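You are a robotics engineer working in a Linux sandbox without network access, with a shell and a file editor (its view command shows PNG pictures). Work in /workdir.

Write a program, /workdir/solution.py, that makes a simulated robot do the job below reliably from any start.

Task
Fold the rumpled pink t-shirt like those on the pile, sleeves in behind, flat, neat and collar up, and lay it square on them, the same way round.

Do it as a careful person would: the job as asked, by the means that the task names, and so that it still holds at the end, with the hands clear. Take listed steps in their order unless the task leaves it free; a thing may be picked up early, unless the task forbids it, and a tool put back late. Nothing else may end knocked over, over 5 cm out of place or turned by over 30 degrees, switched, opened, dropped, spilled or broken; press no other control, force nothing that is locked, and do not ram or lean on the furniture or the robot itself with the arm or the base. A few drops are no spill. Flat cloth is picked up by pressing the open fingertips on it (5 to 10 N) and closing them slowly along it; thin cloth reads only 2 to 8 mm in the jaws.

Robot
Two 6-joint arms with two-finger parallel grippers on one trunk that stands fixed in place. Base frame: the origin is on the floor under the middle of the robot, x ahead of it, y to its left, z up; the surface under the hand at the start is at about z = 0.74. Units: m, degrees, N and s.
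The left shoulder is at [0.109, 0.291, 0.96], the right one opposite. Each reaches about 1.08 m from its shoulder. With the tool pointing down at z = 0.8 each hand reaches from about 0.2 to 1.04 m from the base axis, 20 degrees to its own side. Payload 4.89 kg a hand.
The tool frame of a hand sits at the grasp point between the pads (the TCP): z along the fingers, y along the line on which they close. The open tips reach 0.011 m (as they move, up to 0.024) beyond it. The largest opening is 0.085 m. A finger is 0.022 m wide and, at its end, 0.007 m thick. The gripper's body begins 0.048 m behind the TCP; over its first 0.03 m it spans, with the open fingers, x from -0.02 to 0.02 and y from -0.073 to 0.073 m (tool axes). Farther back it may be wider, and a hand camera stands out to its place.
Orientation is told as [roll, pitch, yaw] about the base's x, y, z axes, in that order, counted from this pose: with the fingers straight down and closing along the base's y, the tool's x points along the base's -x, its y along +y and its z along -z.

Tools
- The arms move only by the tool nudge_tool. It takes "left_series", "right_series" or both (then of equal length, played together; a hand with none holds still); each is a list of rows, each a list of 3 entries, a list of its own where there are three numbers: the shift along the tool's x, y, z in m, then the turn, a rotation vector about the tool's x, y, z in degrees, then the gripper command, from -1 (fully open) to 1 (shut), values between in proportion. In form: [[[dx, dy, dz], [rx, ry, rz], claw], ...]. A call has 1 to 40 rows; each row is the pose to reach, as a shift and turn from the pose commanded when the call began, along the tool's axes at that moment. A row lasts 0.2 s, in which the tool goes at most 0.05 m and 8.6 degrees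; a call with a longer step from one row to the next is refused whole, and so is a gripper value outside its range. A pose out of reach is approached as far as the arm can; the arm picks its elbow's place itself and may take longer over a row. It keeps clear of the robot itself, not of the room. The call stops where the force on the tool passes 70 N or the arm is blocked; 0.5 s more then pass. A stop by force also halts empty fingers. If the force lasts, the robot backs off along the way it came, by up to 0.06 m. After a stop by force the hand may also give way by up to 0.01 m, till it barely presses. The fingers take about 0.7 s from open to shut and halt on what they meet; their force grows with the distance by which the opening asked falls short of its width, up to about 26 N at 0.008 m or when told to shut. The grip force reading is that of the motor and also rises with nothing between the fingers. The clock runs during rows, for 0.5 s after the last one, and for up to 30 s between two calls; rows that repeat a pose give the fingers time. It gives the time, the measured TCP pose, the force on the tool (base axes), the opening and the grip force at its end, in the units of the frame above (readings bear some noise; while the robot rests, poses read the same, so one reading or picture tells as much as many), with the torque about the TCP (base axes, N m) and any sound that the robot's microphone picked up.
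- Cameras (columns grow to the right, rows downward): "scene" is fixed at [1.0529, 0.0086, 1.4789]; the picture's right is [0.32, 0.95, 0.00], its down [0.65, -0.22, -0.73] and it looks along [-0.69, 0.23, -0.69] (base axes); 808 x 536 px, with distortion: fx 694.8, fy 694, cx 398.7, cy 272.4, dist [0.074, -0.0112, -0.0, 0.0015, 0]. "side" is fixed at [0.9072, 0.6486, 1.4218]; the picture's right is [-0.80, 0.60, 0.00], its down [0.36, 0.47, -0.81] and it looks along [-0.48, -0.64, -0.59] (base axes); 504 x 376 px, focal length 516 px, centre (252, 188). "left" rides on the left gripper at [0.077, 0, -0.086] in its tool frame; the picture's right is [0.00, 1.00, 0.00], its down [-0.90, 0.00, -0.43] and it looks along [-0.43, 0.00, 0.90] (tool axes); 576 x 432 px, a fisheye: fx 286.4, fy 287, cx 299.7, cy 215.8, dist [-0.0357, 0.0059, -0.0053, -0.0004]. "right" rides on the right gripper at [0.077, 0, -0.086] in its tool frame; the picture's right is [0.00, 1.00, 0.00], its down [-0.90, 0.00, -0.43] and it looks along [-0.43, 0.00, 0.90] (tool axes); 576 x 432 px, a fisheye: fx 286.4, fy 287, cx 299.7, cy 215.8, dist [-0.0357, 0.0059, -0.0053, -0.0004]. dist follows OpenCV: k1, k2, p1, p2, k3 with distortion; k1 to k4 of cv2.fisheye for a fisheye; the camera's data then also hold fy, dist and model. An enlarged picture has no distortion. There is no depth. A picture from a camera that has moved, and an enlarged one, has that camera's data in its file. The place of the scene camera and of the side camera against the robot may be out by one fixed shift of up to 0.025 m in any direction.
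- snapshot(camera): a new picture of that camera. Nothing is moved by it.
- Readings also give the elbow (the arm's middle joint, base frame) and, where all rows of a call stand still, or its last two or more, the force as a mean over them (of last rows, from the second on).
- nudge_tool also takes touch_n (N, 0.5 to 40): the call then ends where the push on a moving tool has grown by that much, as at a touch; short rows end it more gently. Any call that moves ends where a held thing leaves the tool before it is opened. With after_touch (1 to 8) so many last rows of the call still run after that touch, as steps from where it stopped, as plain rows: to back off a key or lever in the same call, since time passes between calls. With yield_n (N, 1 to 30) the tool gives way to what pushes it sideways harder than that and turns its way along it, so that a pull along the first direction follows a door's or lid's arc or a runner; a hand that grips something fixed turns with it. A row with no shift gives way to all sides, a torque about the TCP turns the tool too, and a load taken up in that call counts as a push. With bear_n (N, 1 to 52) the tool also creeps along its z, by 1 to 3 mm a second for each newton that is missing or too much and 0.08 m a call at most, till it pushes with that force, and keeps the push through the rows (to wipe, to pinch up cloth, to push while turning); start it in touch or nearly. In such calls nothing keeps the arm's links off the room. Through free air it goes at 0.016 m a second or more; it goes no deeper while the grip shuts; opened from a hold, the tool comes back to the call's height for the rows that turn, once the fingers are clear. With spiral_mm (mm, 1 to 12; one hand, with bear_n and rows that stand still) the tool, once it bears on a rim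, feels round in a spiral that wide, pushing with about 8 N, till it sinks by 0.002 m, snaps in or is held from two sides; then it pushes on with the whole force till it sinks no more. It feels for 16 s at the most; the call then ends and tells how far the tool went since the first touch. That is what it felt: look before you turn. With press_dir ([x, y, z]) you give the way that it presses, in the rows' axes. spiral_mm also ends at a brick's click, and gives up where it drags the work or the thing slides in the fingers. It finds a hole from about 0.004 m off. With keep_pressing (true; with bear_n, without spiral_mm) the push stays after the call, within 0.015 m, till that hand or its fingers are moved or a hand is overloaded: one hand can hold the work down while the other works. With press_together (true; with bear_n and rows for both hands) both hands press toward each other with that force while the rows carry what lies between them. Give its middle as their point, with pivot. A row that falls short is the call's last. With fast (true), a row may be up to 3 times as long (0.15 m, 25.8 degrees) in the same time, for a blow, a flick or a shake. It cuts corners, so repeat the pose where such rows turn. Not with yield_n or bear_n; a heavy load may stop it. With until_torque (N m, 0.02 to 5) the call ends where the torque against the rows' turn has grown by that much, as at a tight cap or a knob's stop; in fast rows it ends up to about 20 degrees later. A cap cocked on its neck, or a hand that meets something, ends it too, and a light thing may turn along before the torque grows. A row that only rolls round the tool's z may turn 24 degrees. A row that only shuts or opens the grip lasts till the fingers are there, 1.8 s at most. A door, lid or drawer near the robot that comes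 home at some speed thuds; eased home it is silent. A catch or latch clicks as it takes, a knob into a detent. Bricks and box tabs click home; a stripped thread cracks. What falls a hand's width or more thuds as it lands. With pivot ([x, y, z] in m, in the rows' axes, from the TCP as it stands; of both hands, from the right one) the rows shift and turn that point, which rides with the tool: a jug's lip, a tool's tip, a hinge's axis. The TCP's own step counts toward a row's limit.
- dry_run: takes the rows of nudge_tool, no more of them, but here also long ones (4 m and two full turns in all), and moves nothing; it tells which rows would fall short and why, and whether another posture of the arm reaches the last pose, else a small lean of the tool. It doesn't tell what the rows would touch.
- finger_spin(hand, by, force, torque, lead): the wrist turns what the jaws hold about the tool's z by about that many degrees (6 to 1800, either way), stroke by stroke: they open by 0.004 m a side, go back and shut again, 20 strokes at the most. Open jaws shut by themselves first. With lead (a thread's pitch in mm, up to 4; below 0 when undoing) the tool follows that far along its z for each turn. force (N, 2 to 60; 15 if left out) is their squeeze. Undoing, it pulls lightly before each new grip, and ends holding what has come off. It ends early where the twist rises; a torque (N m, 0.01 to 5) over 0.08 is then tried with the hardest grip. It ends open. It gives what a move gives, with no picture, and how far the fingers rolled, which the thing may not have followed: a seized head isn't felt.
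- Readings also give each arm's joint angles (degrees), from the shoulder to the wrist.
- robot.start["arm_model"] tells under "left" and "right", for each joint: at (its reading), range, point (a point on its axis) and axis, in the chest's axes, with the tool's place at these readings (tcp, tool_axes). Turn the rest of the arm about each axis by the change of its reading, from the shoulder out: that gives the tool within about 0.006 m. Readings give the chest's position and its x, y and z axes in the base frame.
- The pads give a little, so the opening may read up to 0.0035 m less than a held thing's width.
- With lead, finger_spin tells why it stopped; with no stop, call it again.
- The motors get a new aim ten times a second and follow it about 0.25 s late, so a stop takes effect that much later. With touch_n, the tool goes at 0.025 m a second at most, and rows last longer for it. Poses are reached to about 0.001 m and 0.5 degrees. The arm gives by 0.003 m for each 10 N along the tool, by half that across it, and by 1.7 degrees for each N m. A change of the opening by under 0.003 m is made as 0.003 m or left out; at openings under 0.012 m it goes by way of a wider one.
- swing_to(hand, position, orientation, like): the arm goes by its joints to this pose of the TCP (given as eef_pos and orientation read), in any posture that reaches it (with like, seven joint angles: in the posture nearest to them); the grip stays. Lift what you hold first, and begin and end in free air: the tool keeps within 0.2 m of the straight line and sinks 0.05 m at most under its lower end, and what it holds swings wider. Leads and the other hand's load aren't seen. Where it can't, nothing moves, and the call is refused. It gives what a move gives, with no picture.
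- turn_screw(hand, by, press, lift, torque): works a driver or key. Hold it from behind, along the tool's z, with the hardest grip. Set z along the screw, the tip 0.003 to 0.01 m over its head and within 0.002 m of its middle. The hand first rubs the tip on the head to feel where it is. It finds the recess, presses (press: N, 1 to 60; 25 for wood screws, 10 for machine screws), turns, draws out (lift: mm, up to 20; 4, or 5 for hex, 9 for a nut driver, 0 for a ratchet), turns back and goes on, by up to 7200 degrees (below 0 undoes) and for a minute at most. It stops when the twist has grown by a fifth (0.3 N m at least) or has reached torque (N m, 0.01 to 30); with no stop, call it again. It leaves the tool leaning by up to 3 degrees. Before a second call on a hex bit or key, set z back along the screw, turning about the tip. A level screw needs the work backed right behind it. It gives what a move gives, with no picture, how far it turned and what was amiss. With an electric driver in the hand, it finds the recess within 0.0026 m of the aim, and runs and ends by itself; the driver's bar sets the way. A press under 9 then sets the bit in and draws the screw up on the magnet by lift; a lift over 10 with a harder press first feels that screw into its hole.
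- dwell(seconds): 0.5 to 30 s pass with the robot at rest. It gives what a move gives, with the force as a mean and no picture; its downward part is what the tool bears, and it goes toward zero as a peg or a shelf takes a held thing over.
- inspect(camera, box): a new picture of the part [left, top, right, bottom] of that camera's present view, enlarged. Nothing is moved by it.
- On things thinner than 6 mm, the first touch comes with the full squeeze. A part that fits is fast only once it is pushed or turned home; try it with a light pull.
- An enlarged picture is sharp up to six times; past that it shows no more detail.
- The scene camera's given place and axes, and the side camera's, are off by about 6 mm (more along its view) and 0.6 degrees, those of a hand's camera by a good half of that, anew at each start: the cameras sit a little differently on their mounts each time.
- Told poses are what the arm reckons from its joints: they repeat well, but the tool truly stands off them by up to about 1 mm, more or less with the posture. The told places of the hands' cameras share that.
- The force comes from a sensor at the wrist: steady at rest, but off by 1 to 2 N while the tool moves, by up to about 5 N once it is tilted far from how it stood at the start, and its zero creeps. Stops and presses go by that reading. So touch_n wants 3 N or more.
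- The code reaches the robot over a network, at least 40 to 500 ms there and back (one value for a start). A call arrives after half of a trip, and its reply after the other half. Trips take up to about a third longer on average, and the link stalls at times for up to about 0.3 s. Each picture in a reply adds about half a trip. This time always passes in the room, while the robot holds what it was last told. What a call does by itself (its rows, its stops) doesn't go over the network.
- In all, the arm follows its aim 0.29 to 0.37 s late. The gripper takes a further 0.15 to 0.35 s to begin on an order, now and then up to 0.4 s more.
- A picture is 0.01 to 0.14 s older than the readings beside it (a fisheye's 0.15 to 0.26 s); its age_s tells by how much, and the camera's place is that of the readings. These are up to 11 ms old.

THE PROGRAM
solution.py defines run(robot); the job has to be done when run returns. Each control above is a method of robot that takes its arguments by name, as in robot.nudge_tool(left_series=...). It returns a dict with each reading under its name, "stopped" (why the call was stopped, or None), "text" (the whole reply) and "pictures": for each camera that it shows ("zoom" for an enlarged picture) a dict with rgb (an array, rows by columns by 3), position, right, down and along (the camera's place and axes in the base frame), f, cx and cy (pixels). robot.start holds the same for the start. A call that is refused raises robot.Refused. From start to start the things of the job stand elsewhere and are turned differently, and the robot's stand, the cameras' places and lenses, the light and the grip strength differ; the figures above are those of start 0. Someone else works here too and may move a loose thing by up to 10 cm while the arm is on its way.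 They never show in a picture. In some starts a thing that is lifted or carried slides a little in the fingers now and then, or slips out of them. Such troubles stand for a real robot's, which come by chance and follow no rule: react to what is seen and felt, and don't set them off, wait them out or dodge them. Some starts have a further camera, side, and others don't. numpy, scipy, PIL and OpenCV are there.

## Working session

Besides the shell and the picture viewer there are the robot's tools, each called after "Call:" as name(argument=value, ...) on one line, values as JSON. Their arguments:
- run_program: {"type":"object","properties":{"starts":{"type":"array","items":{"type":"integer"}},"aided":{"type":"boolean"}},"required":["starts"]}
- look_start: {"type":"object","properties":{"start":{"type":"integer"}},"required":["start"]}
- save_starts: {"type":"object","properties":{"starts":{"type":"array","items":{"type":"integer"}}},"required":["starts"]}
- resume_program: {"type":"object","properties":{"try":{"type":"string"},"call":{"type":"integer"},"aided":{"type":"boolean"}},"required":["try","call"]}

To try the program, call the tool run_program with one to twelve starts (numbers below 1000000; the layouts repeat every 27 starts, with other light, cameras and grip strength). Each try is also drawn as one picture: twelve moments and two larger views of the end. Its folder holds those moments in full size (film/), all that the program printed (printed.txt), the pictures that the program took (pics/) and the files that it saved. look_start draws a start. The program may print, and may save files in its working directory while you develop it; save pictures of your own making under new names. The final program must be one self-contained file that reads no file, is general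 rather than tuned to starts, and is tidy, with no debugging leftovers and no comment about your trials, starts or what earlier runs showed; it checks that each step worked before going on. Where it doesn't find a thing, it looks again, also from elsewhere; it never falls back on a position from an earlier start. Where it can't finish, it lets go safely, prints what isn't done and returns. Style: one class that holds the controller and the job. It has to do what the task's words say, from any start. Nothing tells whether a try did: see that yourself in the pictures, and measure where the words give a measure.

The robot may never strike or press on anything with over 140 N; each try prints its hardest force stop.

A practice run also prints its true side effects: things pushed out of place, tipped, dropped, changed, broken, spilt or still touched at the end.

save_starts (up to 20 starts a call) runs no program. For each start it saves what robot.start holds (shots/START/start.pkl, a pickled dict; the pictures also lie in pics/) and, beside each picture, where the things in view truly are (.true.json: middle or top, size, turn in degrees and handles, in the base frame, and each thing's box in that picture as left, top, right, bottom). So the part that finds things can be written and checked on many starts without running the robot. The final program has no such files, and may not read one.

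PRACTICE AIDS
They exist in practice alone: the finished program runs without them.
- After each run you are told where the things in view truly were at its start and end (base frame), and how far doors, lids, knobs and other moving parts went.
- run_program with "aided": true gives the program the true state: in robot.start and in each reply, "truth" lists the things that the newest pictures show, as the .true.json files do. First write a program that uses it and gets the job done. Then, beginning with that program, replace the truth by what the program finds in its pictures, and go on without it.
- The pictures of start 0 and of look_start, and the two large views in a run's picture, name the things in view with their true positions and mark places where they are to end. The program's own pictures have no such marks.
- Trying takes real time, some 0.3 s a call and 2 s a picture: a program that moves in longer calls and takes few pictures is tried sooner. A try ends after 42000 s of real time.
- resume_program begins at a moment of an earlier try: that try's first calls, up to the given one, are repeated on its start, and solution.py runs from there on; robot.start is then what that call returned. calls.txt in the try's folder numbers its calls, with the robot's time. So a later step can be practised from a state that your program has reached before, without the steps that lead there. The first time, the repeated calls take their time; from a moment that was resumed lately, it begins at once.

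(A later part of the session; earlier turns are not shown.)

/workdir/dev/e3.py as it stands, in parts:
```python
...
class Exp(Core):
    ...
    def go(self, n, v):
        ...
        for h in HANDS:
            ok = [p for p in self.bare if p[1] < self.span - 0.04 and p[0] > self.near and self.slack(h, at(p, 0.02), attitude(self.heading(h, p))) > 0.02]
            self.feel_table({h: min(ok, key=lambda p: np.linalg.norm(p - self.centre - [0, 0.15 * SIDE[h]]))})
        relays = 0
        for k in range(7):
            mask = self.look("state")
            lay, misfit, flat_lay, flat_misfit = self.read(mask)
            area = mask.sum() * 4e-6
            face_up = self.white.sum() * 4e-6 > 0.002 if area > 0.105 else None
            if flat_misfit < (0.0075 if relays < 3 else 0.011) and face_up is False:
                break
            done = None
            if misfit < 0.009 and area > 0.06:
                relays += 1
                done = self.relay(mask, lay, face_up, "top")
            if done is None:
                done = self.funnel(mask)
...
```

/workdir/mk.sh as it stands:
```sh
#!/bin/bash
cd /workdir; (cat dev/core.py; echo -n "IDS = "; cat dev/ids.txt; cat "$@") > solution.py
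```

View /workdir/start0/pics/000_scene.png

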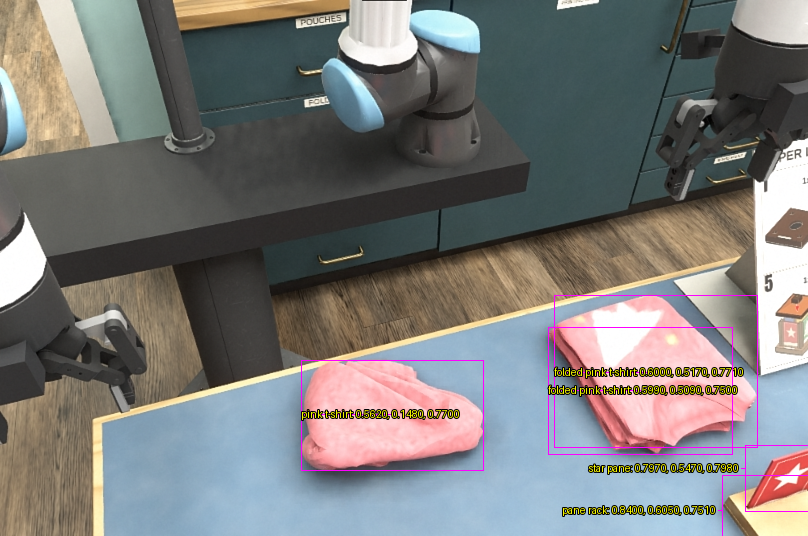

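```bash
cd /workdir; sed -i 's/face_up = self.white.sum() \* 4e-6 > 0.002 if area > 0.105 else None/face_up = bool(self.white.sum() * 4e-6 > 0.002) if area > 0.105 else None/' dev/e3.py; ./mk.sh dev/fit.py dev/e3.py; rm -rf /tmp/fake; time python3 dev/fake2.py 1 14 4 16 22 2>&1 | tail -20; grep -vE "keep|^look|^calib|^feel" /tmp/fake/log.txt | cut -c1-170 | head -90
```

```text
Traceback (most recent call last):
  File "/workdir/dev/fake2.py", line 29, in <module>
    e.go(n,n+flip)
    ~~~~^^^^^^^^^^
  File "/workdir/solution.py", line 901, in go
    self.survey()
    ~~~~~~~~~~~^^
  File "/workdir/solution.py", line 243, in survey
    return self.read_table(pics)
           ~~~~~~~~~~~~~~~^^^^^^
  File "/workdir/solution.py", line 260, in read_table
    things = [fabric & (gaps[i] < np.minimum(gaps[1 - i], 0.45 * radius)) for i in (0, 1)]
                        ~~~~^^^
IndexError: list index out of range
=== 1 0
variant 1 paired 1 collar 0 scoop 25 ideal 0.17
survey    t=1.7 real=0 | l [0.42, 0.32, 0.54] F[0.0, 0.0, 0.0] w0.0850 g0 | r [0.42, -0.24, 0.54] F[0.0, 0.0, 0.0] w0.0850 g0 
table [ 0.496 -0.132  0.74 ] 0.0 heap [0.217 0.362] pile [0.166 0.701] span 0.600
near 0.03 mid 0.245
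level left -0.021062715985754637
level right -0.021062715985754637
fits [42.8, 34.7, 12.1] k 2 [0.069, 0.304, 1.629, 0.007, 0.022, 1.639, -0.012] area 0.026 white 0.0000
pinch     t=24.6 real=3 | l [0.269, 0.305, 0.007] F[0.0, 0.0, 0.0] w0.0040 g0 | r [0.229, 0.041, 0.467] F[0.0, 0.0, 0.0] w0.0850 g0 
string    t=29.1 real=3 | l [0.21, 0.445, 0.14] F[0.0, 0.0, 0.0] w0.0040 g0 | r [0.257, 0.07, 0.308] F[0.0, 0.0, 0.0] w0.0850 g0 
length 0.3288783969797956
pinch     t=32.4 real=3 | l [0.21, 0.445, 0.14] F[0.0, 0.0, 0.0] w0.0040 g0 | r [0.272, 0.144, 0.004] F[0.0, 0.0, 0.0] w0.0040 g0 
string    t=36.9 real=3 | l [0.257, 0.42, 0.308] F[0.0, 0.0, 0.0] w0.0850 g0 | r [0.21, 0.045, 0.14] F[0.0, 0.0, 0.0] w0.0040 g0 
length 0.33081868145556714
pinch     t=40.2 real=3 | l [0.272, 0.348, 0.004] F[0.0, 0.0, 0.0] w0.0040 g0 | r [0.21, 0.045, 0.14] F[0.0, 0.0, 0.0] w0.0040 g0 
raise     t=42.3 real=3 | l [0.33, 0.43, 0.43] F[0.0, 0.0, 0.0] w0.0040 g0 | r [0.33, 0.06, 0.43] F[0.0, 0.0, 0.0] w0.0040 g0 
taut      t=45.2 real=3 | l [0.33, 0.54, 0.43] F[0.0, 0.0, 0.0] w0.0040 g0 | r [0.33, -0.05, 0.43] F[0.0, 0.0, 0.0] w0.0040 g0 
gap 0.5780000000000001
lay       t=48.7 real=3 | l [0.07, 0.534, 0.011] F[0.0, 0.0, 0.0] w0.0040 g0 | r [0.07, -0.044, 0.011] F[0.0, 0.0, 0.0] w0.0040 g0 
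let go    t=50.6 real=3 | l [0.037, 0.534, 0.081] F[0.0, 0.0, 0.0] w0.0300 g0 | r [0.037, -0.044, 0.081] F[0.0, 0.0, 0.0] w0.0300 g0 
fits [1.0, 1.0, 1.0] k 0 [0.252, 0.246, 4.713] area 0.138 white 0.1379
plans [('top', np.float64(0.008), [[-0.168, 0.348], [0.168, 0.348]]), ('hem', np.float64(0.119), [[-0.147, 0.0], [0.147, 0.0]])]
pinch     t=56.0 real=5 | l [0.381, 0.416, 0.003] F[0.0, 0.0, 0.0] w0.0040 g0 | r [0.381, 0.076, 0.003] F[0.0, 0.0, 0.0] w0.0040 g0 
relay top far True way -1 gap 0.2656
raise     t=58.3 real=5 | l [0.33, 0.378, 0.458] F[0.0, 0.0, 0.0] w0.0040 g0 | r [0.33, 0.112, 0.458] F[0.0, 0.0, 0.0] w0.0040 g0 
taut      t=60.0 real=5 | l [0.33, 0.423, 0.458] F[0.0, 0.0, 0.0] w0.0040 g0 | r [0.33, 0.067, 0.458] F[0.0, 0.0, 0.0] w0.0040 g0 
gap 0.3436
lay       t=63.7 real=5 | l [0.117, 0.417, 0.011] F[0.0, 0.0, 0.0] w0.0040 g0 | r [0.117, 0.073, 0.011] F[0.0, 0.0, 0.0] w0.0040 g0 
let go    t=65.6 real=5 | l [0.084, 0.417, 0.081] F[0.0, 0.0, 0.0] w0.0300 g0 | r [0.084, 0.073, 0.081] F[0.0, 0.0, 0.0] w0.0300 g0 
fits [0.9, 0.8, 0.8] k 0 [0.235, 0.245, 1.573] area 0.138 white 0.0000
side 1 corner [ 0.146 -0.002] edge 0.146 cuff [0.204 0.251]
side -1 corner [ 0.148 -0.001] edge 0.148 cuff [0.203 0.252]
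pinch     t=71.4 real=7 | l [0.436, 0.39, 0.003] F[0.0, 0.0, 0.0] w0.0040 g0 | r [0.195, 0.422, 0.006] F[0.0, 0.0, 0.0] w0.0040 g0 
side      t=74.1 real=7 | l [0.437, 0.29, 0.013] F[0.0, 0.0, 0.0] w0.0040 g0 | r [0.188, 0.232, 0.013] F[0.0, 0.0, 0.0] w0.0040 g0 
let go    t=76.0 real=7 | l [0.437, 0.264, 0.083] F[0.0, 0.0, 0.0] w0.0250 g0 | r [0.188, 0.206, 0.083] F[0.0, 0.0, 0.0] w0.0250 g0 
pinch     t=81.8 real=7 | l [0.196, 0.07, 0.006] F[0.0, 0.0, 0.0] w0.0040 g0 | r [0.431, 0.1, 0.005] F[0.0, 0.0, 0.0] w0.0040 g0 
side      t=84.5 real=7 | l [0.187, 0.257, 0.013] F[0.0, 0.0, 0.0] w0.0040 g0 | r [0.426, 0.196, 0.011] F[0.0, 0.0, 0.0] w0.0040 g0 
let go    t=86.4 real=7 | l [0.187, 0.283, 0.083] F[0.0, 0.0, 0.0] w0.0250 g0 | r [0.426, 0.222, 0.081] F[0.0, 0.0, 0.0] w0.0250 g0 
strip length 0.420 width 0.181 collar near True
pinch     t=92.0 real=7 | l [0.037, 0.317, 0.006] F[0.0, 0.0, 0.0] w0.0040 g0 | r [0.037, 0.172, 0.006] F[0.0, 0.0, 0.0] w0.0040 g0 
half      t=96.7 real=7 | l [0.28, 0.318, 0.019] F[0.0, 0.0, 0.0] w0.0040 g0 | r [0.28, 0.172, 0.019] F[0.0, 0.0, 0.0] w0.0040 g0 
let go    t=98.6 real=7 | l [0.306, 0.319, 0.089] F[0.0, 0.0, 0.0] w0.0300 g0 | r [0.306, 0.173, 0.089] F[0.0, 0.0, 0.0] w0.0300 g0 
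packet 0.230 x 0.180
          t=101.6 real=7 | l [0.279, 0.441, 0.459] F[0.0, 0.0, 0.0] w0.0850 g0 | r [0.13, 0.0, 0.4] F[0.0, 0.0, 0.0] w0.0850 g0 
pinch     t=105.5 real=7 | l [0.082, 0.246, 0.008] F[0.0, 0.0, 0.0] w0.0040 g0 | r [0.13, 0.0, 0.4] F[0.0, 0.0, 0.0] w0.0850 g0 
carry     t=109.4 real=7 | l [0.295, 0.701, 0.285] F[0.0, 0.0, 0.0] w0.0040 g0 | r [0.13, 0.0, 0.4] F[0.0, 0.0, 0.0] w0.0850 g0 
place     t=112.1 real=7 | l [0.08, 0.701, 0.056] F[0.0, 0.0, 0.0] w0.0040 g0 | r [0.13, 0.0, 0.4] F[0.0, 0.0, 0.0] w0.0850 g0 
let go    t=114.0 real=7 | l [0.054, 0.701, 0.126] F[0.0, 0.0, 0.0] w0.0400 g0 | r [0.13, 0.0, 0.4] F[0.0, 0.0, 0.0] w0.0850 g0 
          t=115.1 real=7 | l [0.054, 0.701, 0.326] F[0.0, 0.0, 0.0] w0.0400 g0 | r [0.13, 0.0, 0.4] F[0.0, 0.0, 0.0] w0.0850 g0 
=== 1 1
variant 2 paired 0 collar 1 scoop 18 ideal 0.155
survey    t=1.7 real=0 | l [0.42, 0.32, 0.54] F[0.0, 0.0, 0.0] w0.0850 g0 | r [0.42, -0.24, 0.54] F[0.0, 0.0, 0.0] w0.0850 g0 
table [ 0.496 -0.132  0.74 ] 0.0 heap [0.217 0.362] pile [0.166 0.701] span 0.600
near 0.03 mid 0.245
level left -0.021062715985754637
level right -0.021062715985754637
fits [42.8, 34.7, 12.1] k 2 [0.069, 0.304, 1.629, 0.007, 0.022, 1.639, -0.012] area 0.026 white 0.0000
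pinch     t=24.6 real=2 | l [0.269, 0.305, 0.007] F[0.0, 0.0, 0.0] w0.0040 g0 | r [0.229, 0.041, 0.467] F[0.0, 0.0, 0.0] w0.0850 g0 
string    t=29.1 real=2 | l [0.21, 0.445, 0.14] F[0.0, 0.0, 0.0] w0.0040 g0 | r [0.257, 0.07, 0.308] F[0.0, 0.0, 0.0] w0.0850 g0 
length 0.3288783969797956
pinch     t=32.4 real=3 | l [0.21, 0.445, 0.14] F[0.0, 0.0, 0.0] w0.0040 g0 | r [0.272, 0.144, 0.004] F[0.0, 0.0, 0.0] w0.0040 g0 
string    t=36.9 real=3 | l [0.257, 0.42, 0.308] F[0.0, 0.0, 0.0] w0.0850 g0 | r [0.21, 0.045, 0.14] F[0.0, 0.0, 0.0] w0.0040 g0 
length 0.33081868145556714
pinch     t=40.2 real=3 | l [0.272, 0.348, 0.004] F[0.0, 0.0, 0.0] w0.0040 g0 | r [0.21, 0.045, 0.14] F[0.0, 0.0, 0.0] w0.0040 g0 
raise     t=42.3 real=3 | l [0.33, 0.43, 0.43] F[0.0, 0.0, 0.0] w0.0040 g0 | r [0.33, 0.06, 0.43] F[0.0, 0.0, 0.0] w0.0040 g0 
taut      t=45.2 real=3 | l [0.33, 0.54, 0.43] F[0.0, 0.0, 0.0] w0.0040 g0 | r [0.33, -0.05, 0.43] F[0.0, 0.0, 0.0] w0.0040 g0 
gap 0.5780000000000001
lay       t=48.7 real=3 | l [0.07, 0.534, 0.011] F[0.0, 0.0, 0.0] w0.0040 g0 | r [0.07, -0.044, 0.011] F[0.0, 0.0, 0.0] w0.0040 g0 
let go    t=50.6 real=3 | l [0.037, 0.534, 0.081] F[0.0, 0.0, 0.0] w0.0300 g0 | r [0.037, -0.044, 0.081] F[0.0, 0.0, 0.0] w0.0300 g0 
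fits [0.9, 0.8, 0.8] k 0 [0.235, 0.245, 1.573] area 0.138 white 0.1379
plans [('top', np.float64(0.035), [[0.155, 0.357], [-0.155, 0.357]]), ('hem', np.float64(0.097), [[0.147, 0.0], [-0.147, 0.0]])]
pinch     t=56.4 real=5 | l [0.095, 0.404, 0.003] F[0.0, 0.0, 0.0] w0.0040 g0 | r [0.097, 0.086, 0.003] F[0.0, 0.0, 0.0] w0.0040 g0 
relay top far False way 1 gap 0.23986666666666667
raise     t=58.7 real=5 | l [0.11, 0.365, 0.467] F[0.0, 0.0, 0.0] w0.0040 g0 | r [0.11, 0.125, 0.467] F[0.0, 0.0, 0.0] w0.0040 g0 
taut      t=60.4 real=5 | l [0.11, 0.41, 0.467] F[0.0, 0.0, 0.0] w0.0040 g0 | r [0.11, 0.08, 0.467] F[0.0, 0.0, 0.0] w0.0040 g0 
gap 0.31786666666666663
lay       t=64.1 real=5 | l [0.375, 0.404, 0.011] F[0.0, 0.0, 0.0] w0.0040 g0 | r [0.37, 0.083, 0.009] F[0.0, 0.0, 0.0] w0.0040 g0 
let go    t=66.0 real=5 | l [0.407, 0.404, 0.081] F[0.0, 0.0, 0.0] w0.0300 g0 | r [0.403, 0.083, 0.079] F[0.0, 0.0, 0.0] w0.0300 g0 
fits [1.0, 1.0, 1.0] k 0 [0.252, 0.246, 4.713] area 0.138 white 0.0000
side 1 corner [ 0.148 -0.002] edge 0.148 cuff [0.205 0.252]
side -1 corner [ 0.146 -0.002] edge 0.146 cuff [0.203 0.251]
pinch     t=72.0 real=7 | l [0.288, 0.443, 0.003] F[0.0, 0.0, 0.0] w0.0040 g0 | r [0.289, 0.047, 0.003] F[0.0, 0.0, 0.0] w0.0040 g0 
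side      t=75.3 real=7 | l [0.288, 0.443, 0.003] F[0.0, 0.0, 0.0] w0.0040 g0 | r [0.297, 0.253, 0.011] F[0.0, 0.0, 0.0] w0.0040 g0 
let go    t=77.2 real=7 | l [0.288, 0.443, 0.003] F[0.0, 0.0, 0.0] w0.0040 g0 | r [0.297, 0.273, 0.081] F[0.0, 0.0, 0.0] w0.0250 g0 
aside     t=78.5 real=7 | l [0.288, 0.443, 0.003] F[0.0, 0.0, 0.0] w0.0040 g0 | r [0.267, 0.023, 0.131] F[0.0, 0.0, 0.0] w0.0250 g0 
side      t=81.8 real=7 | l [0.299, 0.238, 0.012] F[0.0, 0.0, 0.0] w0.0040 g0 | r [0.267, 0.023, 0.131] F[0.0, 0.0, 0.0] w0.0250 g0 
let go    t=83.7 real=7 | l [0.299, 0.218, 0.082] F[0.0, 0.0, 0.0] w0.0250 g0 | r [0.267, 0.023, 0.131] F[0.0, 0.0, 0.0] w0.0250 g0 
pinch     t=89.3 real=7 | l [0.05, 0.39, 0.003] F[0.0, 0.0, 0.0] w0.0040 g0 | r [0.05, 0.1, 0.003] F[0.0, 0.0, 0.0] w0.0040 g0 
side      t=91.2 real=7 | l [0.05, 0.39, 0.003] F[0.0, 0.0, 0.0] w0.0040 g0 | r [0.046, 0.2, 0.011] F[0.0, 0.0, 0.0] w0.0040 g0 
let go    t=93.1 real=7 | l [0.05, 0.39, 0.003] F[0.0, 0.0, 0.0] w0.0040 g0 | r [0.046, 0.219, 0.081] F[0.0, 0.0, 0.0] w0.0250 g0 
real	0m58.975s
user	1m1.127s
sys	0m2.042s
```

Call:
run_program(starts=[0,1,2,3,4,6,9,13,14,16,22,25], aided=true)

```text
start 0: the program ran to its end; ended at 203 s after 95 calls; force stops 0; side effects: none; picture: runs/005_start0/film.png
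truly, at the start (base frame, m): pink t-shirt middle [0.562, 0.148, 0.77], its own corners (two of the hem, then the upper outer ends) [[0.533, 0.171, 0.741], [0.562, 0.222, 0.742], [0.531, 0.193, 0.763], [0.594, 0.137, 0.741]], the middle of its top edge [0.615, 0.196, 0.742], 21% lying open; folded pink t-shirt middle [0.6, 0.517, 0.771], turned -88.0 degrees; folded pink t-shirt middle [0.599, 0.509, 0.75], turned -91.0 degrees; star pane middle [0.797, 0.547, 0.798], turned 90.0 degrees; house pane middle [0.797, 0.663, 0.798], turned 90.0 degrees; moon pane middle [0.883, 0.547, 0.798], turned 90.0 degrees; pane rack middle [0.84, 0.605, 0.751], turned 90.0 degrees; tree pane middle [0.883, 0.663, 0.798], turned 90.0 degrees
truly, at the end (base frame, m): pink t-shirt middle [0.621, 0.527, 0.797], its own corners (two of the hem, then the upper outer ends) [[0.682, 0.604, 0.788], [0.639, 0.451, 0.8], [0.744, 0.492, 0.788], [0.697, 0.609, 0.741]], the middle of its top edge [0.709, 0.483, 0.784], 31% lying open; folded pink t-shirt middle [0.6, 0.517, 0.771], turned -88.0 degrees; folded pink t-shirt middle [0.599, 0.509, 0.75], turned -91.0 degrees; star pane middle [0.797, 0.547, 0.798], turned 90.0 degrees; house pane middle [0.797, 0.663, 0.798], turned 90.0 degrees; moon pane middle [0.883, 0.547, 0.798], turned 90.0 degrees; pane rack middle [0.84, 0.605, 0.751], turned 90.0 degrees; tree pane middle [0.883, 0.663, 0.798], turned 90.0 degrees; leaflet middle [0.546, 0.87, 0.873], turned 90.0 degrees

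start 1: the program ran to its end; ended at 241 s after 89 calls; force stops 0; side effects: none; picture: runs/005_start1/film.png
truly, at the start (base frame, m): pink t-shirt middle [0.712, 0.228, 0.77], its own corners (two of the hem, then the upper outer ends) [[0.676, 0.232, 0.741], [0.672, 0.291, 0.742], [0.662, 0.25, 0.763], [0.746, 0.236, 0.741]], the middle of its top edge [0.731, 0.298, 0.743], 21% lying open; folded pink t-shirt middle [0.668, 0.578, 0.771], turned -78.0 degrees; folded pink t-shirt middle [0.67, 0.576, 0.75], turned -81.0 degrees; star pane middle [0.847, 0.597, 0.798], turned 90.0 degrees; house pane middle [0.847, 0.713, 0.798], turned 90.0 degrees
truly, at the end (base frame, m): pink t-shirt middle [0.736, 0.12, 0.755], its own corners (two of the hem, then the upper outer ends) [[0.838, 0.146, 0.765], [0.584, 0.296, 0.752], [0.942, 0.222, 0.743], [0.637, -0.066, 0.752]], the middle of its top edge [0.764, 0.052, 0.741], 43% lying open; folded pink t-shirt middle [0.67, 0.576, 0.75], turned -81.0 degrees; folded pink t-shirt middle [0.668, 0.578, 0.771], turned -78.0 degrees; star pane middle [0.847, 0.597, 0.798], turned 90.0 degrees

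start 2: the program ran to its end; ended at 194 s after 86 calls; force stops 0; side effects: none; picture: runs/005_start2/film.png
truly, at the start (base frame, m): pink t-shirt middle [0.709, -0.049, 0.77], its own corners (two of the hem, then the upper outer ends) [[0.673, -0.044, 0.741], [0.673, 0.015, 0.742], [0.66, -0.025, 0.763], [0.743, -0.044, 0.741]], the middle of its top edge [0.731, 0.019, 0.743], 21% lying open; folded pink t-shirt middle [0.725, 0.391, 0.771], turned -94.0 degrees; folded pink t-shirt middle [0.723, 0.379, 0.75], turned -97.0 degrees; star pane middle [0.897, 0.397, 0.798], turned 90.0 degrees
truly, at the end (base frame, m): pink t-shirt middle [0.772, -0.005, 0.744], its own corners (two of the hem, then the upper outer ends) [[0.562, -0.183, 0.754], [0.548, 0.131, 0.754], [0.851, 0.198, 0.741], [0.877, -0.242, 0.747]], the middle of its top edge [0.961, 0.004, 0.742], 93% lying open; star pane middle [0.897, 0.397, 0.798], turned 90.0 degrees; folded pink t-shirt middle [0.725, 0.391, 0.771], turned -94.0 degrees; folded pink t-shirt middle [0.723, 0.379, 0.75], turned -97.0 degrees; pane rack middle [0.94, 0.455, 0.751], turned 90.0 degrees; house pane middle [0.897, 0.513, 0.798], turned 90.0 degrees

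start 3: the program ran to its end; ended at 242 s after 86 calls; force stops 0; side effects: none; picture: runs/005_start3/film.png
truly, at the start (base frame, m): pink t-shirt middle [0.442, 0.066, 0.77], its own corners (two of the hem, then the upper outer ends) [[0.41, 0.084, 0.741], [0.43, 0.139, 0.742], [0.405, 0.106, 0.763], [0.475, 0.059, 0.741]], the middle of its top edge [0.487, 0.121, 0.743], 21% lying open; star pane middle [0.647, 0.397, 0.798], turned 90.0 degrees; folded pink t-shirt middle [0.459, 0.304, 0.771], turned -105.0 degrees; moon pane middle [0.733, 0.397, 0.798], turned 90.0 degrees; folded pink t-shirt middle [0.455, 0.295, 0.75], turned -107.0 degrees; house pane middle [0.647, 0.513, 0.798], turned 90.0 degrees; pane rack middle [0.69, 0.455, 0.751], turned 90.0 degrees; tree pane middle [0.733, 0.513, 0.798], turned 90.0 degrees
truly, at the end (base frame, m): pink t-shirt middle [0.628, -0.102, 0.744], its own corners (two of the hem, then the upper outer ends) [[0.818, 0.078, 0.742], [0.827, -0.207, 0.742], [0.55, -0.353, 0.742], [0.493, 0.12, 0.749]], the middle of its top edge [0.46, -0.125, 0.742], 89% lying open; folded pink t-shirt middle [0.459, 0.304, 0.771], turned -105.0 degrees; folded pink t-shirt middle [0.455, 0.295, 0.75], turned -107.0 degrees; star pane middle [0.647, 0.397, 0.798], turned 90.0 degrees; moon pane middle [0.733, 0.397, 0.798], turned 90.0 degrees; pane rack middle [0.69, 0.455, 0.751], turned 90.0 degrees

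start 4: the program ran to its end; ended at 202 s after 80 calls; force stops 0; side effects: none; picture: runs/005_start4/film.png
truly, at the start (base frame, m): pink t-shirt middle [0.657, -0.172, 0.77], its own corners (two of the hem, then the upper outer ends) [[0.621, -0.172, 0.741], [0.611, -0.114, 0.742], [0.605, -0.155, 0.763], [0.69, -0.161, 0.741]], the middle of its top edge [0.668, -0.101, 0.743], 21% lying open; folded pink t-shirt middle [0.67, 0.176, 0.771], turned -92.0 degrees; folded pink t-shirt middle [0.668, 0.166, 0.75], turned -94.0 degrees; star pane middle [0.847, 0.197, 0.798], turned 90.0 degrees
truly, at the end (base frame, m): pink t-shirt middle [0.712, -0.154, 0.745], its own corners (two of the hem, then the upper outer ends) [[0.537, -0.306, 0.764], [0.547, -0.056, 0.752], [0.747, 0.037, 0.741], [0.846, -0.377, 0.748]], the middle of its top edge [0.911, -0.13, 0.742], 85% lying open; folded pink t-shirt middle [0.668, 0.166, 0.75], turned -94.0 degrees; folded pink t-shirt middle [0.67, 0.176, 0.771], turned -92.0 degrees; star pane middle [0.847, 0.197, 0.798], turned 90.0 degrees

start 6: the program ran to its end; ended at 218 s after 89 calls; force stops 0; side effects: none; picture: runs/005_start6/film.png
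truly, at the start (base frame, m): pink t-shirt middle [0.663, -0.023, 0.77], its own corners (two of the hem, then the upper outer ends) [[0.628, -0.01, 0.741], [0.64, 0.047, 0.742], [0.62, 0.011, 0.763], [0.697, -0.024, 0.741]], the middle of its top edge [0.698, 0.039, 0.743], 21% lying open; folded pink t-shirt middle [0.624, 0.359, 0.771], turned -81.0 degrees; star pane middle [0.797, 0.397, 0.798], turned 90.0 degrees; folded pink t-shirt middle [0.626, 0.356, 0.75], turned -83.0 degrees; house pane middle [0.797, 0.513, 0.798], turned 90.0 degrees; moon pane middle [0.883, 0.397, 0.798], turned 90.0 degrees; pane rack middle [0.84, 0.455, 0.751], turned 90.0 degrees; tree pane middle [0.883, 0.513, 0.798], turned 90.0 degrees
truly, at the end (base frame, m): pink t-shirt middle [0.61, -0.009, 0.747], its own corners (two of the hem, then the upper outer ends) [[0.689, 0.037, 0.742], [0.499, 0.234, 0.742], [0.805, 0.11, 0.749], [0.491, -0.262, 0.751]], the middle of its top edge [0.714, -0.134, 0.742], 63% lying open; folded pink t-shirt middle [0.624, 0.359, 0.771], turned -81.0 degrees; folded pink t-shirt middle [0.626, 0.356, 0.75], turned -83.0 degrees; star pane middle [0.797, 0.397, 0.798], turned 90.0 degrees; house pane middle [0.797, 0.513, 0.798], turned 90.0 degrees; pane rack middle [0.84, 0.455, 0.751], turned 90.0 degrees; moon pane middle [0.883, 0.397, 0.798], turned 90.0 degrees

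start 9: the program ran to its end; ended at 208 s after 83 calls; force stops 0; side effects: none; picture: runs/005_start9/film.png
truly, at the start (base frame, m): pink t-shirt middle [0.446, -0.036, 0.77], its own corners (two of the hem, then the upper outer ends) [[0.414, -0.018, 0.741], [0.434, 0.037, 0.742], [0.408, 0.004, 0.763], [0.479, -0.042, 0.741]], the middle of its top edge [0.49, 0.02, 0.743], 21% lying open; folded pink t-shirt middle [0.477, 0.326, 0.771], turned -85.0 degrees; folded pink t-shirt middle [0.479, 0.32, 0.75], turned -87.0 degrees; star pane middle [0.647, 0.397, 0.798], turned 90.0 degrees; moon pane middle [0.733, 0.397, 0.798], turned 90.0 degrees; house pane middle [0.647, 0.513, 0.798], turned 90.0 degrees; pane rack middle [0.69, 0.455, 0.751], turned 90.0 degrees; tree pane middle [0.733, 0.513, 0.798], turned 90.0 degrees
truly, at the end (base frame, m): pink t-shirt middle [0.492, -0.078, 0.753], its own corners (two of the hem, then the upper outer ends) [[0.649, -0.03, 0.744], [0.518, -0.27, 0.742], [0.456, -0.231, 0.749], [0.436, 0.182, 0.762]], the middle of its top edge [0.548, -0.016, 0.742], 41% lying open; folded pink t-shirt middle [0.477, 0.326, 0.771], turned -85.0 degrees; folded pink t-shirt middle [0.479, 0.32, 0.75], turned -87.0 degrees; star pane middle [0.647, 0.397, 0.798], turned 90.0 degrees; moon pane middle [0.733, 0.397, 0.798], turned 90.0 degrees; pane rack middle [0.69, 0.455, 0.751], turned 90.0 degrees; house pane middle [0.647, 0.513, 0.798], turned 90.0 degrees

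start 13: the program ran to its end; ended at 216 s after 89 calls; force stops 0; side effects: none; picture: runs/005_start13/film.png
truly, at the start (base frame, m): pink t-shirt middle [0.617, 0.163, 0.77], its own corners (two of the hem, then the upper outer ends) [[0.587, 0.183, 0.741], [0.61, 0.237, 0.742], [0.582, 0.206, 0.763], [0.65, 0.155, 0.741]], the middle of its top edge [0.665, 0.217, 0.743], 21% lying open; folded pink t-shirt middle [0.665, 0.411, 0.771], turned -90.0 degrees; folded pink t-shirt middle [0.664, 0.401, 0.75], turned -93.0 degrees; star pane middle [0.847, 0.497, 0.798], turned 90.0 degrees; house pane middle [0.847, 0.613, 0.798], turned 90.0 degrees; moon pane middle [0.933, 0.497, 0.798], turned 90.0 degrees; pane rack middle [0.89, 0.555, 0.751], turned 90.0 degrees; tree pane middle [0.933, 0.613, 0.798], turned 90.0 degrees; leaflet middle [0.596, 0.82, 0.873], turned 90.0 degrees
truly, at the end (base frame, m): pink t-shirt middle [0.59, -0.017, 0.754], its own corners (two of the hem, then the upper outer ends) [[0.586, -0.187, 0.742], [0.693, -0.062, 0.747], [0.544, 0.238, 0.752], [0.621, -0.183, 0.75]], the middle of its top edge [0.657, 0.067, 0.744], 32% lying open; folded pink t-shirt middle [0.664, 0.401, 0.75], turned -93.0 degrees; folded pink t-shirt middle [0.665, 0.411, 0.771], turned -90.0 degrees; star pane middle [0.847, 0.497, 0.798], turned 90.0 degrees

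start 14: the program ran to its end; ended at 196 s after 86 calls; force stops 0; side effects: none; picture: runs/005_start14/film.png
truly, at the start (base frame, m): pink t-shirt middle [0.797, 0.055, 0.77], its own corners (two of the hem, then the upper outer ends) [[0.761, 0.053, 0.741], [0.748, 0.11, 0.742], [0.744, 0.069, 0.763], [0.829, 0.068, 0.741]], the middle of its top edge [0.805, 0.126, 0.743], 21% lying open; folded pink t-shirt middle [0.758, 0.369, 0.771], turned -91.0 degrees; folded pink t-shirt middle [0.757, 0.359, 0.75], turned -94.0 degrees; star pane middle [0.947, 0.447, 0.798], turned 90.0 degrees; house pane middle [0.947, 0.563, 0.798], turned 90.0 degrees; moon pane middle [1.033, 0.447, 0.798], turned 90.0 degrees; pane rack middle [0.99, 0.505, 0.751], turned 90.0 degrees; tree pane middle [1.033, 0.563, 0.798], turned 90.0 degrees
truly, at the end (base frame, m): pink t-shirt middle [0.825, 0.006, 0.747], its own corners (two of the hem, then the upper outer ends) [[1.026, -0.136, 0.742], [1.012, 0.155, 0.741], [0.719, 0.186, 0.741], [0.734, -0.153, 0.741]], the middle of its top edge [0.759, 0.007, 0.746], 79% lying open; folded pink t-shirt middle [0.757, 0.359, 0.75], turned -94.0 degrees; folded pink t-shirt middle [0.758, 0.369, 0.771], turned -91.0 degrees

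start 16: the program ran to its end; ended at 101 s after 62 calls; force stops 0; side effects: none; picture: runs/005_start16/film.png
truly, at the start (base frame, m): pink t-shirt middle [0.638, 0.015, 0.77], its own corners (two of the hem, then the upper outer ends) [[0.632, 0.051, 0.741], [0.687, 0.071, 0.742], [0.645, 0.07, 0.763], [0.655, -0.014, 0.741]], the middle of its top edge [0.71, 0.017, 0.743], 21% lying open; folded pink t-shirt middle [0.817, 0.256, 0.771], turned -130.0 degrees; folded pink t-shirt middle [0.815, 0.25, 0.75], turned -132.0 degrees; star pane middle [1.021, 0.177, 0.798], turned 45.0 degrees
truly, at the end (base frame, m): pink t-shirt middle [0.701, 0.043, 0.759], its own corners (two of the hem, then the upper outer ends) [[0.632, 0.052, 0.741], [0.693, 0.077, 0.742], [0.814, 0.121, 0.761], [0.663, -0.003, 0.741]], the middle of its top edge [0.79, 0.094, 0.741], 29% lying open; folded pink t-shirt middle [0.818, 0.257, 0.771], turned -129.0 degrees; folded pink t-shirt middle [0.816, 0.252, 0.75], turned -131.0 degrees; star pane middle [1.021, 0.177, 0.798], turned 45.0 degrees; moon pane middle [1.082, 0.116, 0.798], turned 45.0 degrees; pane rack middle [1.092, 0.187, 0.751], turned 45.0 degrees; house pane middle [1.103, 0.259, 0.798], turned 45.0 degrees

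start 22: the program ran to its end; ended at 231 s after 86 calls; force stops 0; side effects: none; picture: runs/005_start22/film.png
truly, at the start (base frame, m): pink t-shirt middle [0.332, 0.07, 0.77], its own corners (two of the hem, then the upper outer ends) [[0.298, 0.083, 0.741], [0.31, 0.141, 0.742], [0.29, 0.104, 0.763], [0.366, 0.069, 0.741]], the middle of its top edge [0.368, 0.132, 0.743], 21% lying open; moon pane middle [0.633, 0.397, 0.798], turned 90.0 degrees; star pane middle [0.547, 0.397, 0.798], turned 90.0 degrees; tree pane middle [0.633, 0.513, 0.798], turned 90.0 degrees; house pane middle [0.547, 0.513, 0.798], turned 90.0 degrees; pane rack middle [0.59, 0.455, 0.751], turned 90.0 degrees; folded pink t-shirt middle [0.346, 0.346, 0.771], turned -90.0 degrees; folded pink t-shirt middle [0.345, 0.336, 0.75], turned -93.0 degrees
truly, at the end (base frame, m): pink t-shirt middle [0.61, -0.031, 0.745], its own corners (two of the hem, then the upper outer ends) [[0.802, -0.205, 0.742], [0.839, 0.1, 0.754], [0.518, 0.223, 0.746], [0.502, -0.252, 0.758]], the middle of its top edge [0.559, -0.012, 0.746], 79% lying open; folded pink t-shirt middle [0.346, 0.346, 0.771], turned -90.0 degrees; folded pink t-shirt middle [0.345, 0.336, 0.75], turned -93.0 degrees; star pane middle [0.547, 0.397, 0.798], turned 90.0 degrees; moon pane middle [0.633, 0.397, 0.798], turned 90.0 degrees; pane rack middle [0.59, 0.455, 0.751], turned 90.0 degrees; house pane middle [0.547, 0.513, 0.798], turned 90.0 degrees; tree pane middle [0.633, 0.513, 0.798], turned 90.0 degrees

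start 25: the program ran to its end; ended at 231 s after 92 calls; force stops 0; side effects: none; picture: runs/005_start25/film.png
truly, at the start (base frame, m): pink t-shirt middle [0.463, -0.017, 0.77], its own corners (two of the hem, then the upper outer ends) [[0.43, 0.0, 0.741], [0.448, 0.056, 0.742], [0.424, 0.022, 0.763], [0.496, -0.022, 0.741]], the middle of its top edge [0.505, 0.041, 0.743], 21% lying open; star pane middle [0.647, 0.397, 0.798], turned 90.0 degrees; moon pane middle [0.733, 0.397, 0.798], turned 90.0 degrees; pane rack middle [0.69, 0.455, 0.751], turned 90.0 degrees; house pane middle [0.647, 0.513, 0.798], turned 90.0 degrees; folded pink t-shirt middle [0.435, 0.382, 0.771], turned -91.0 degrees; tree pane middle [0.733, 0.513, 0.798], turned 90.0 degrees; folded pink t-shirt middle [0.433, 0.371, 0.75], turned -94.0 degrees
truly, at the end (base frame, m): pink t-shirt middle [0.608, 0.006, 0.745], its own corners (two of the hem, then the upper outer ends) [[0.424, -0.153, 0.769], [0.434, 0.148, 0.752], [0.67, 0.218, 0.748], [0.707, -0.212, 0.742]], the middle of its top edge [0.805, 0.019, 0.742], 87% lying open; folded pink t-shirt middle [0.435, 0.382, 0.771], turned -91.0 degrees; folded pink t-shirt middle [0.433, 0.371, 0.75], turned -94.0 degrees; star pane middle [0.647, 0.397, 0.798], turned 90.0 degrees; moon pane middle [0.733, 0.397, 0.798], turned 90.0 degrees; pane rack middle [0.69, 0.455, 0.751], turned 90.0 degrees
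```

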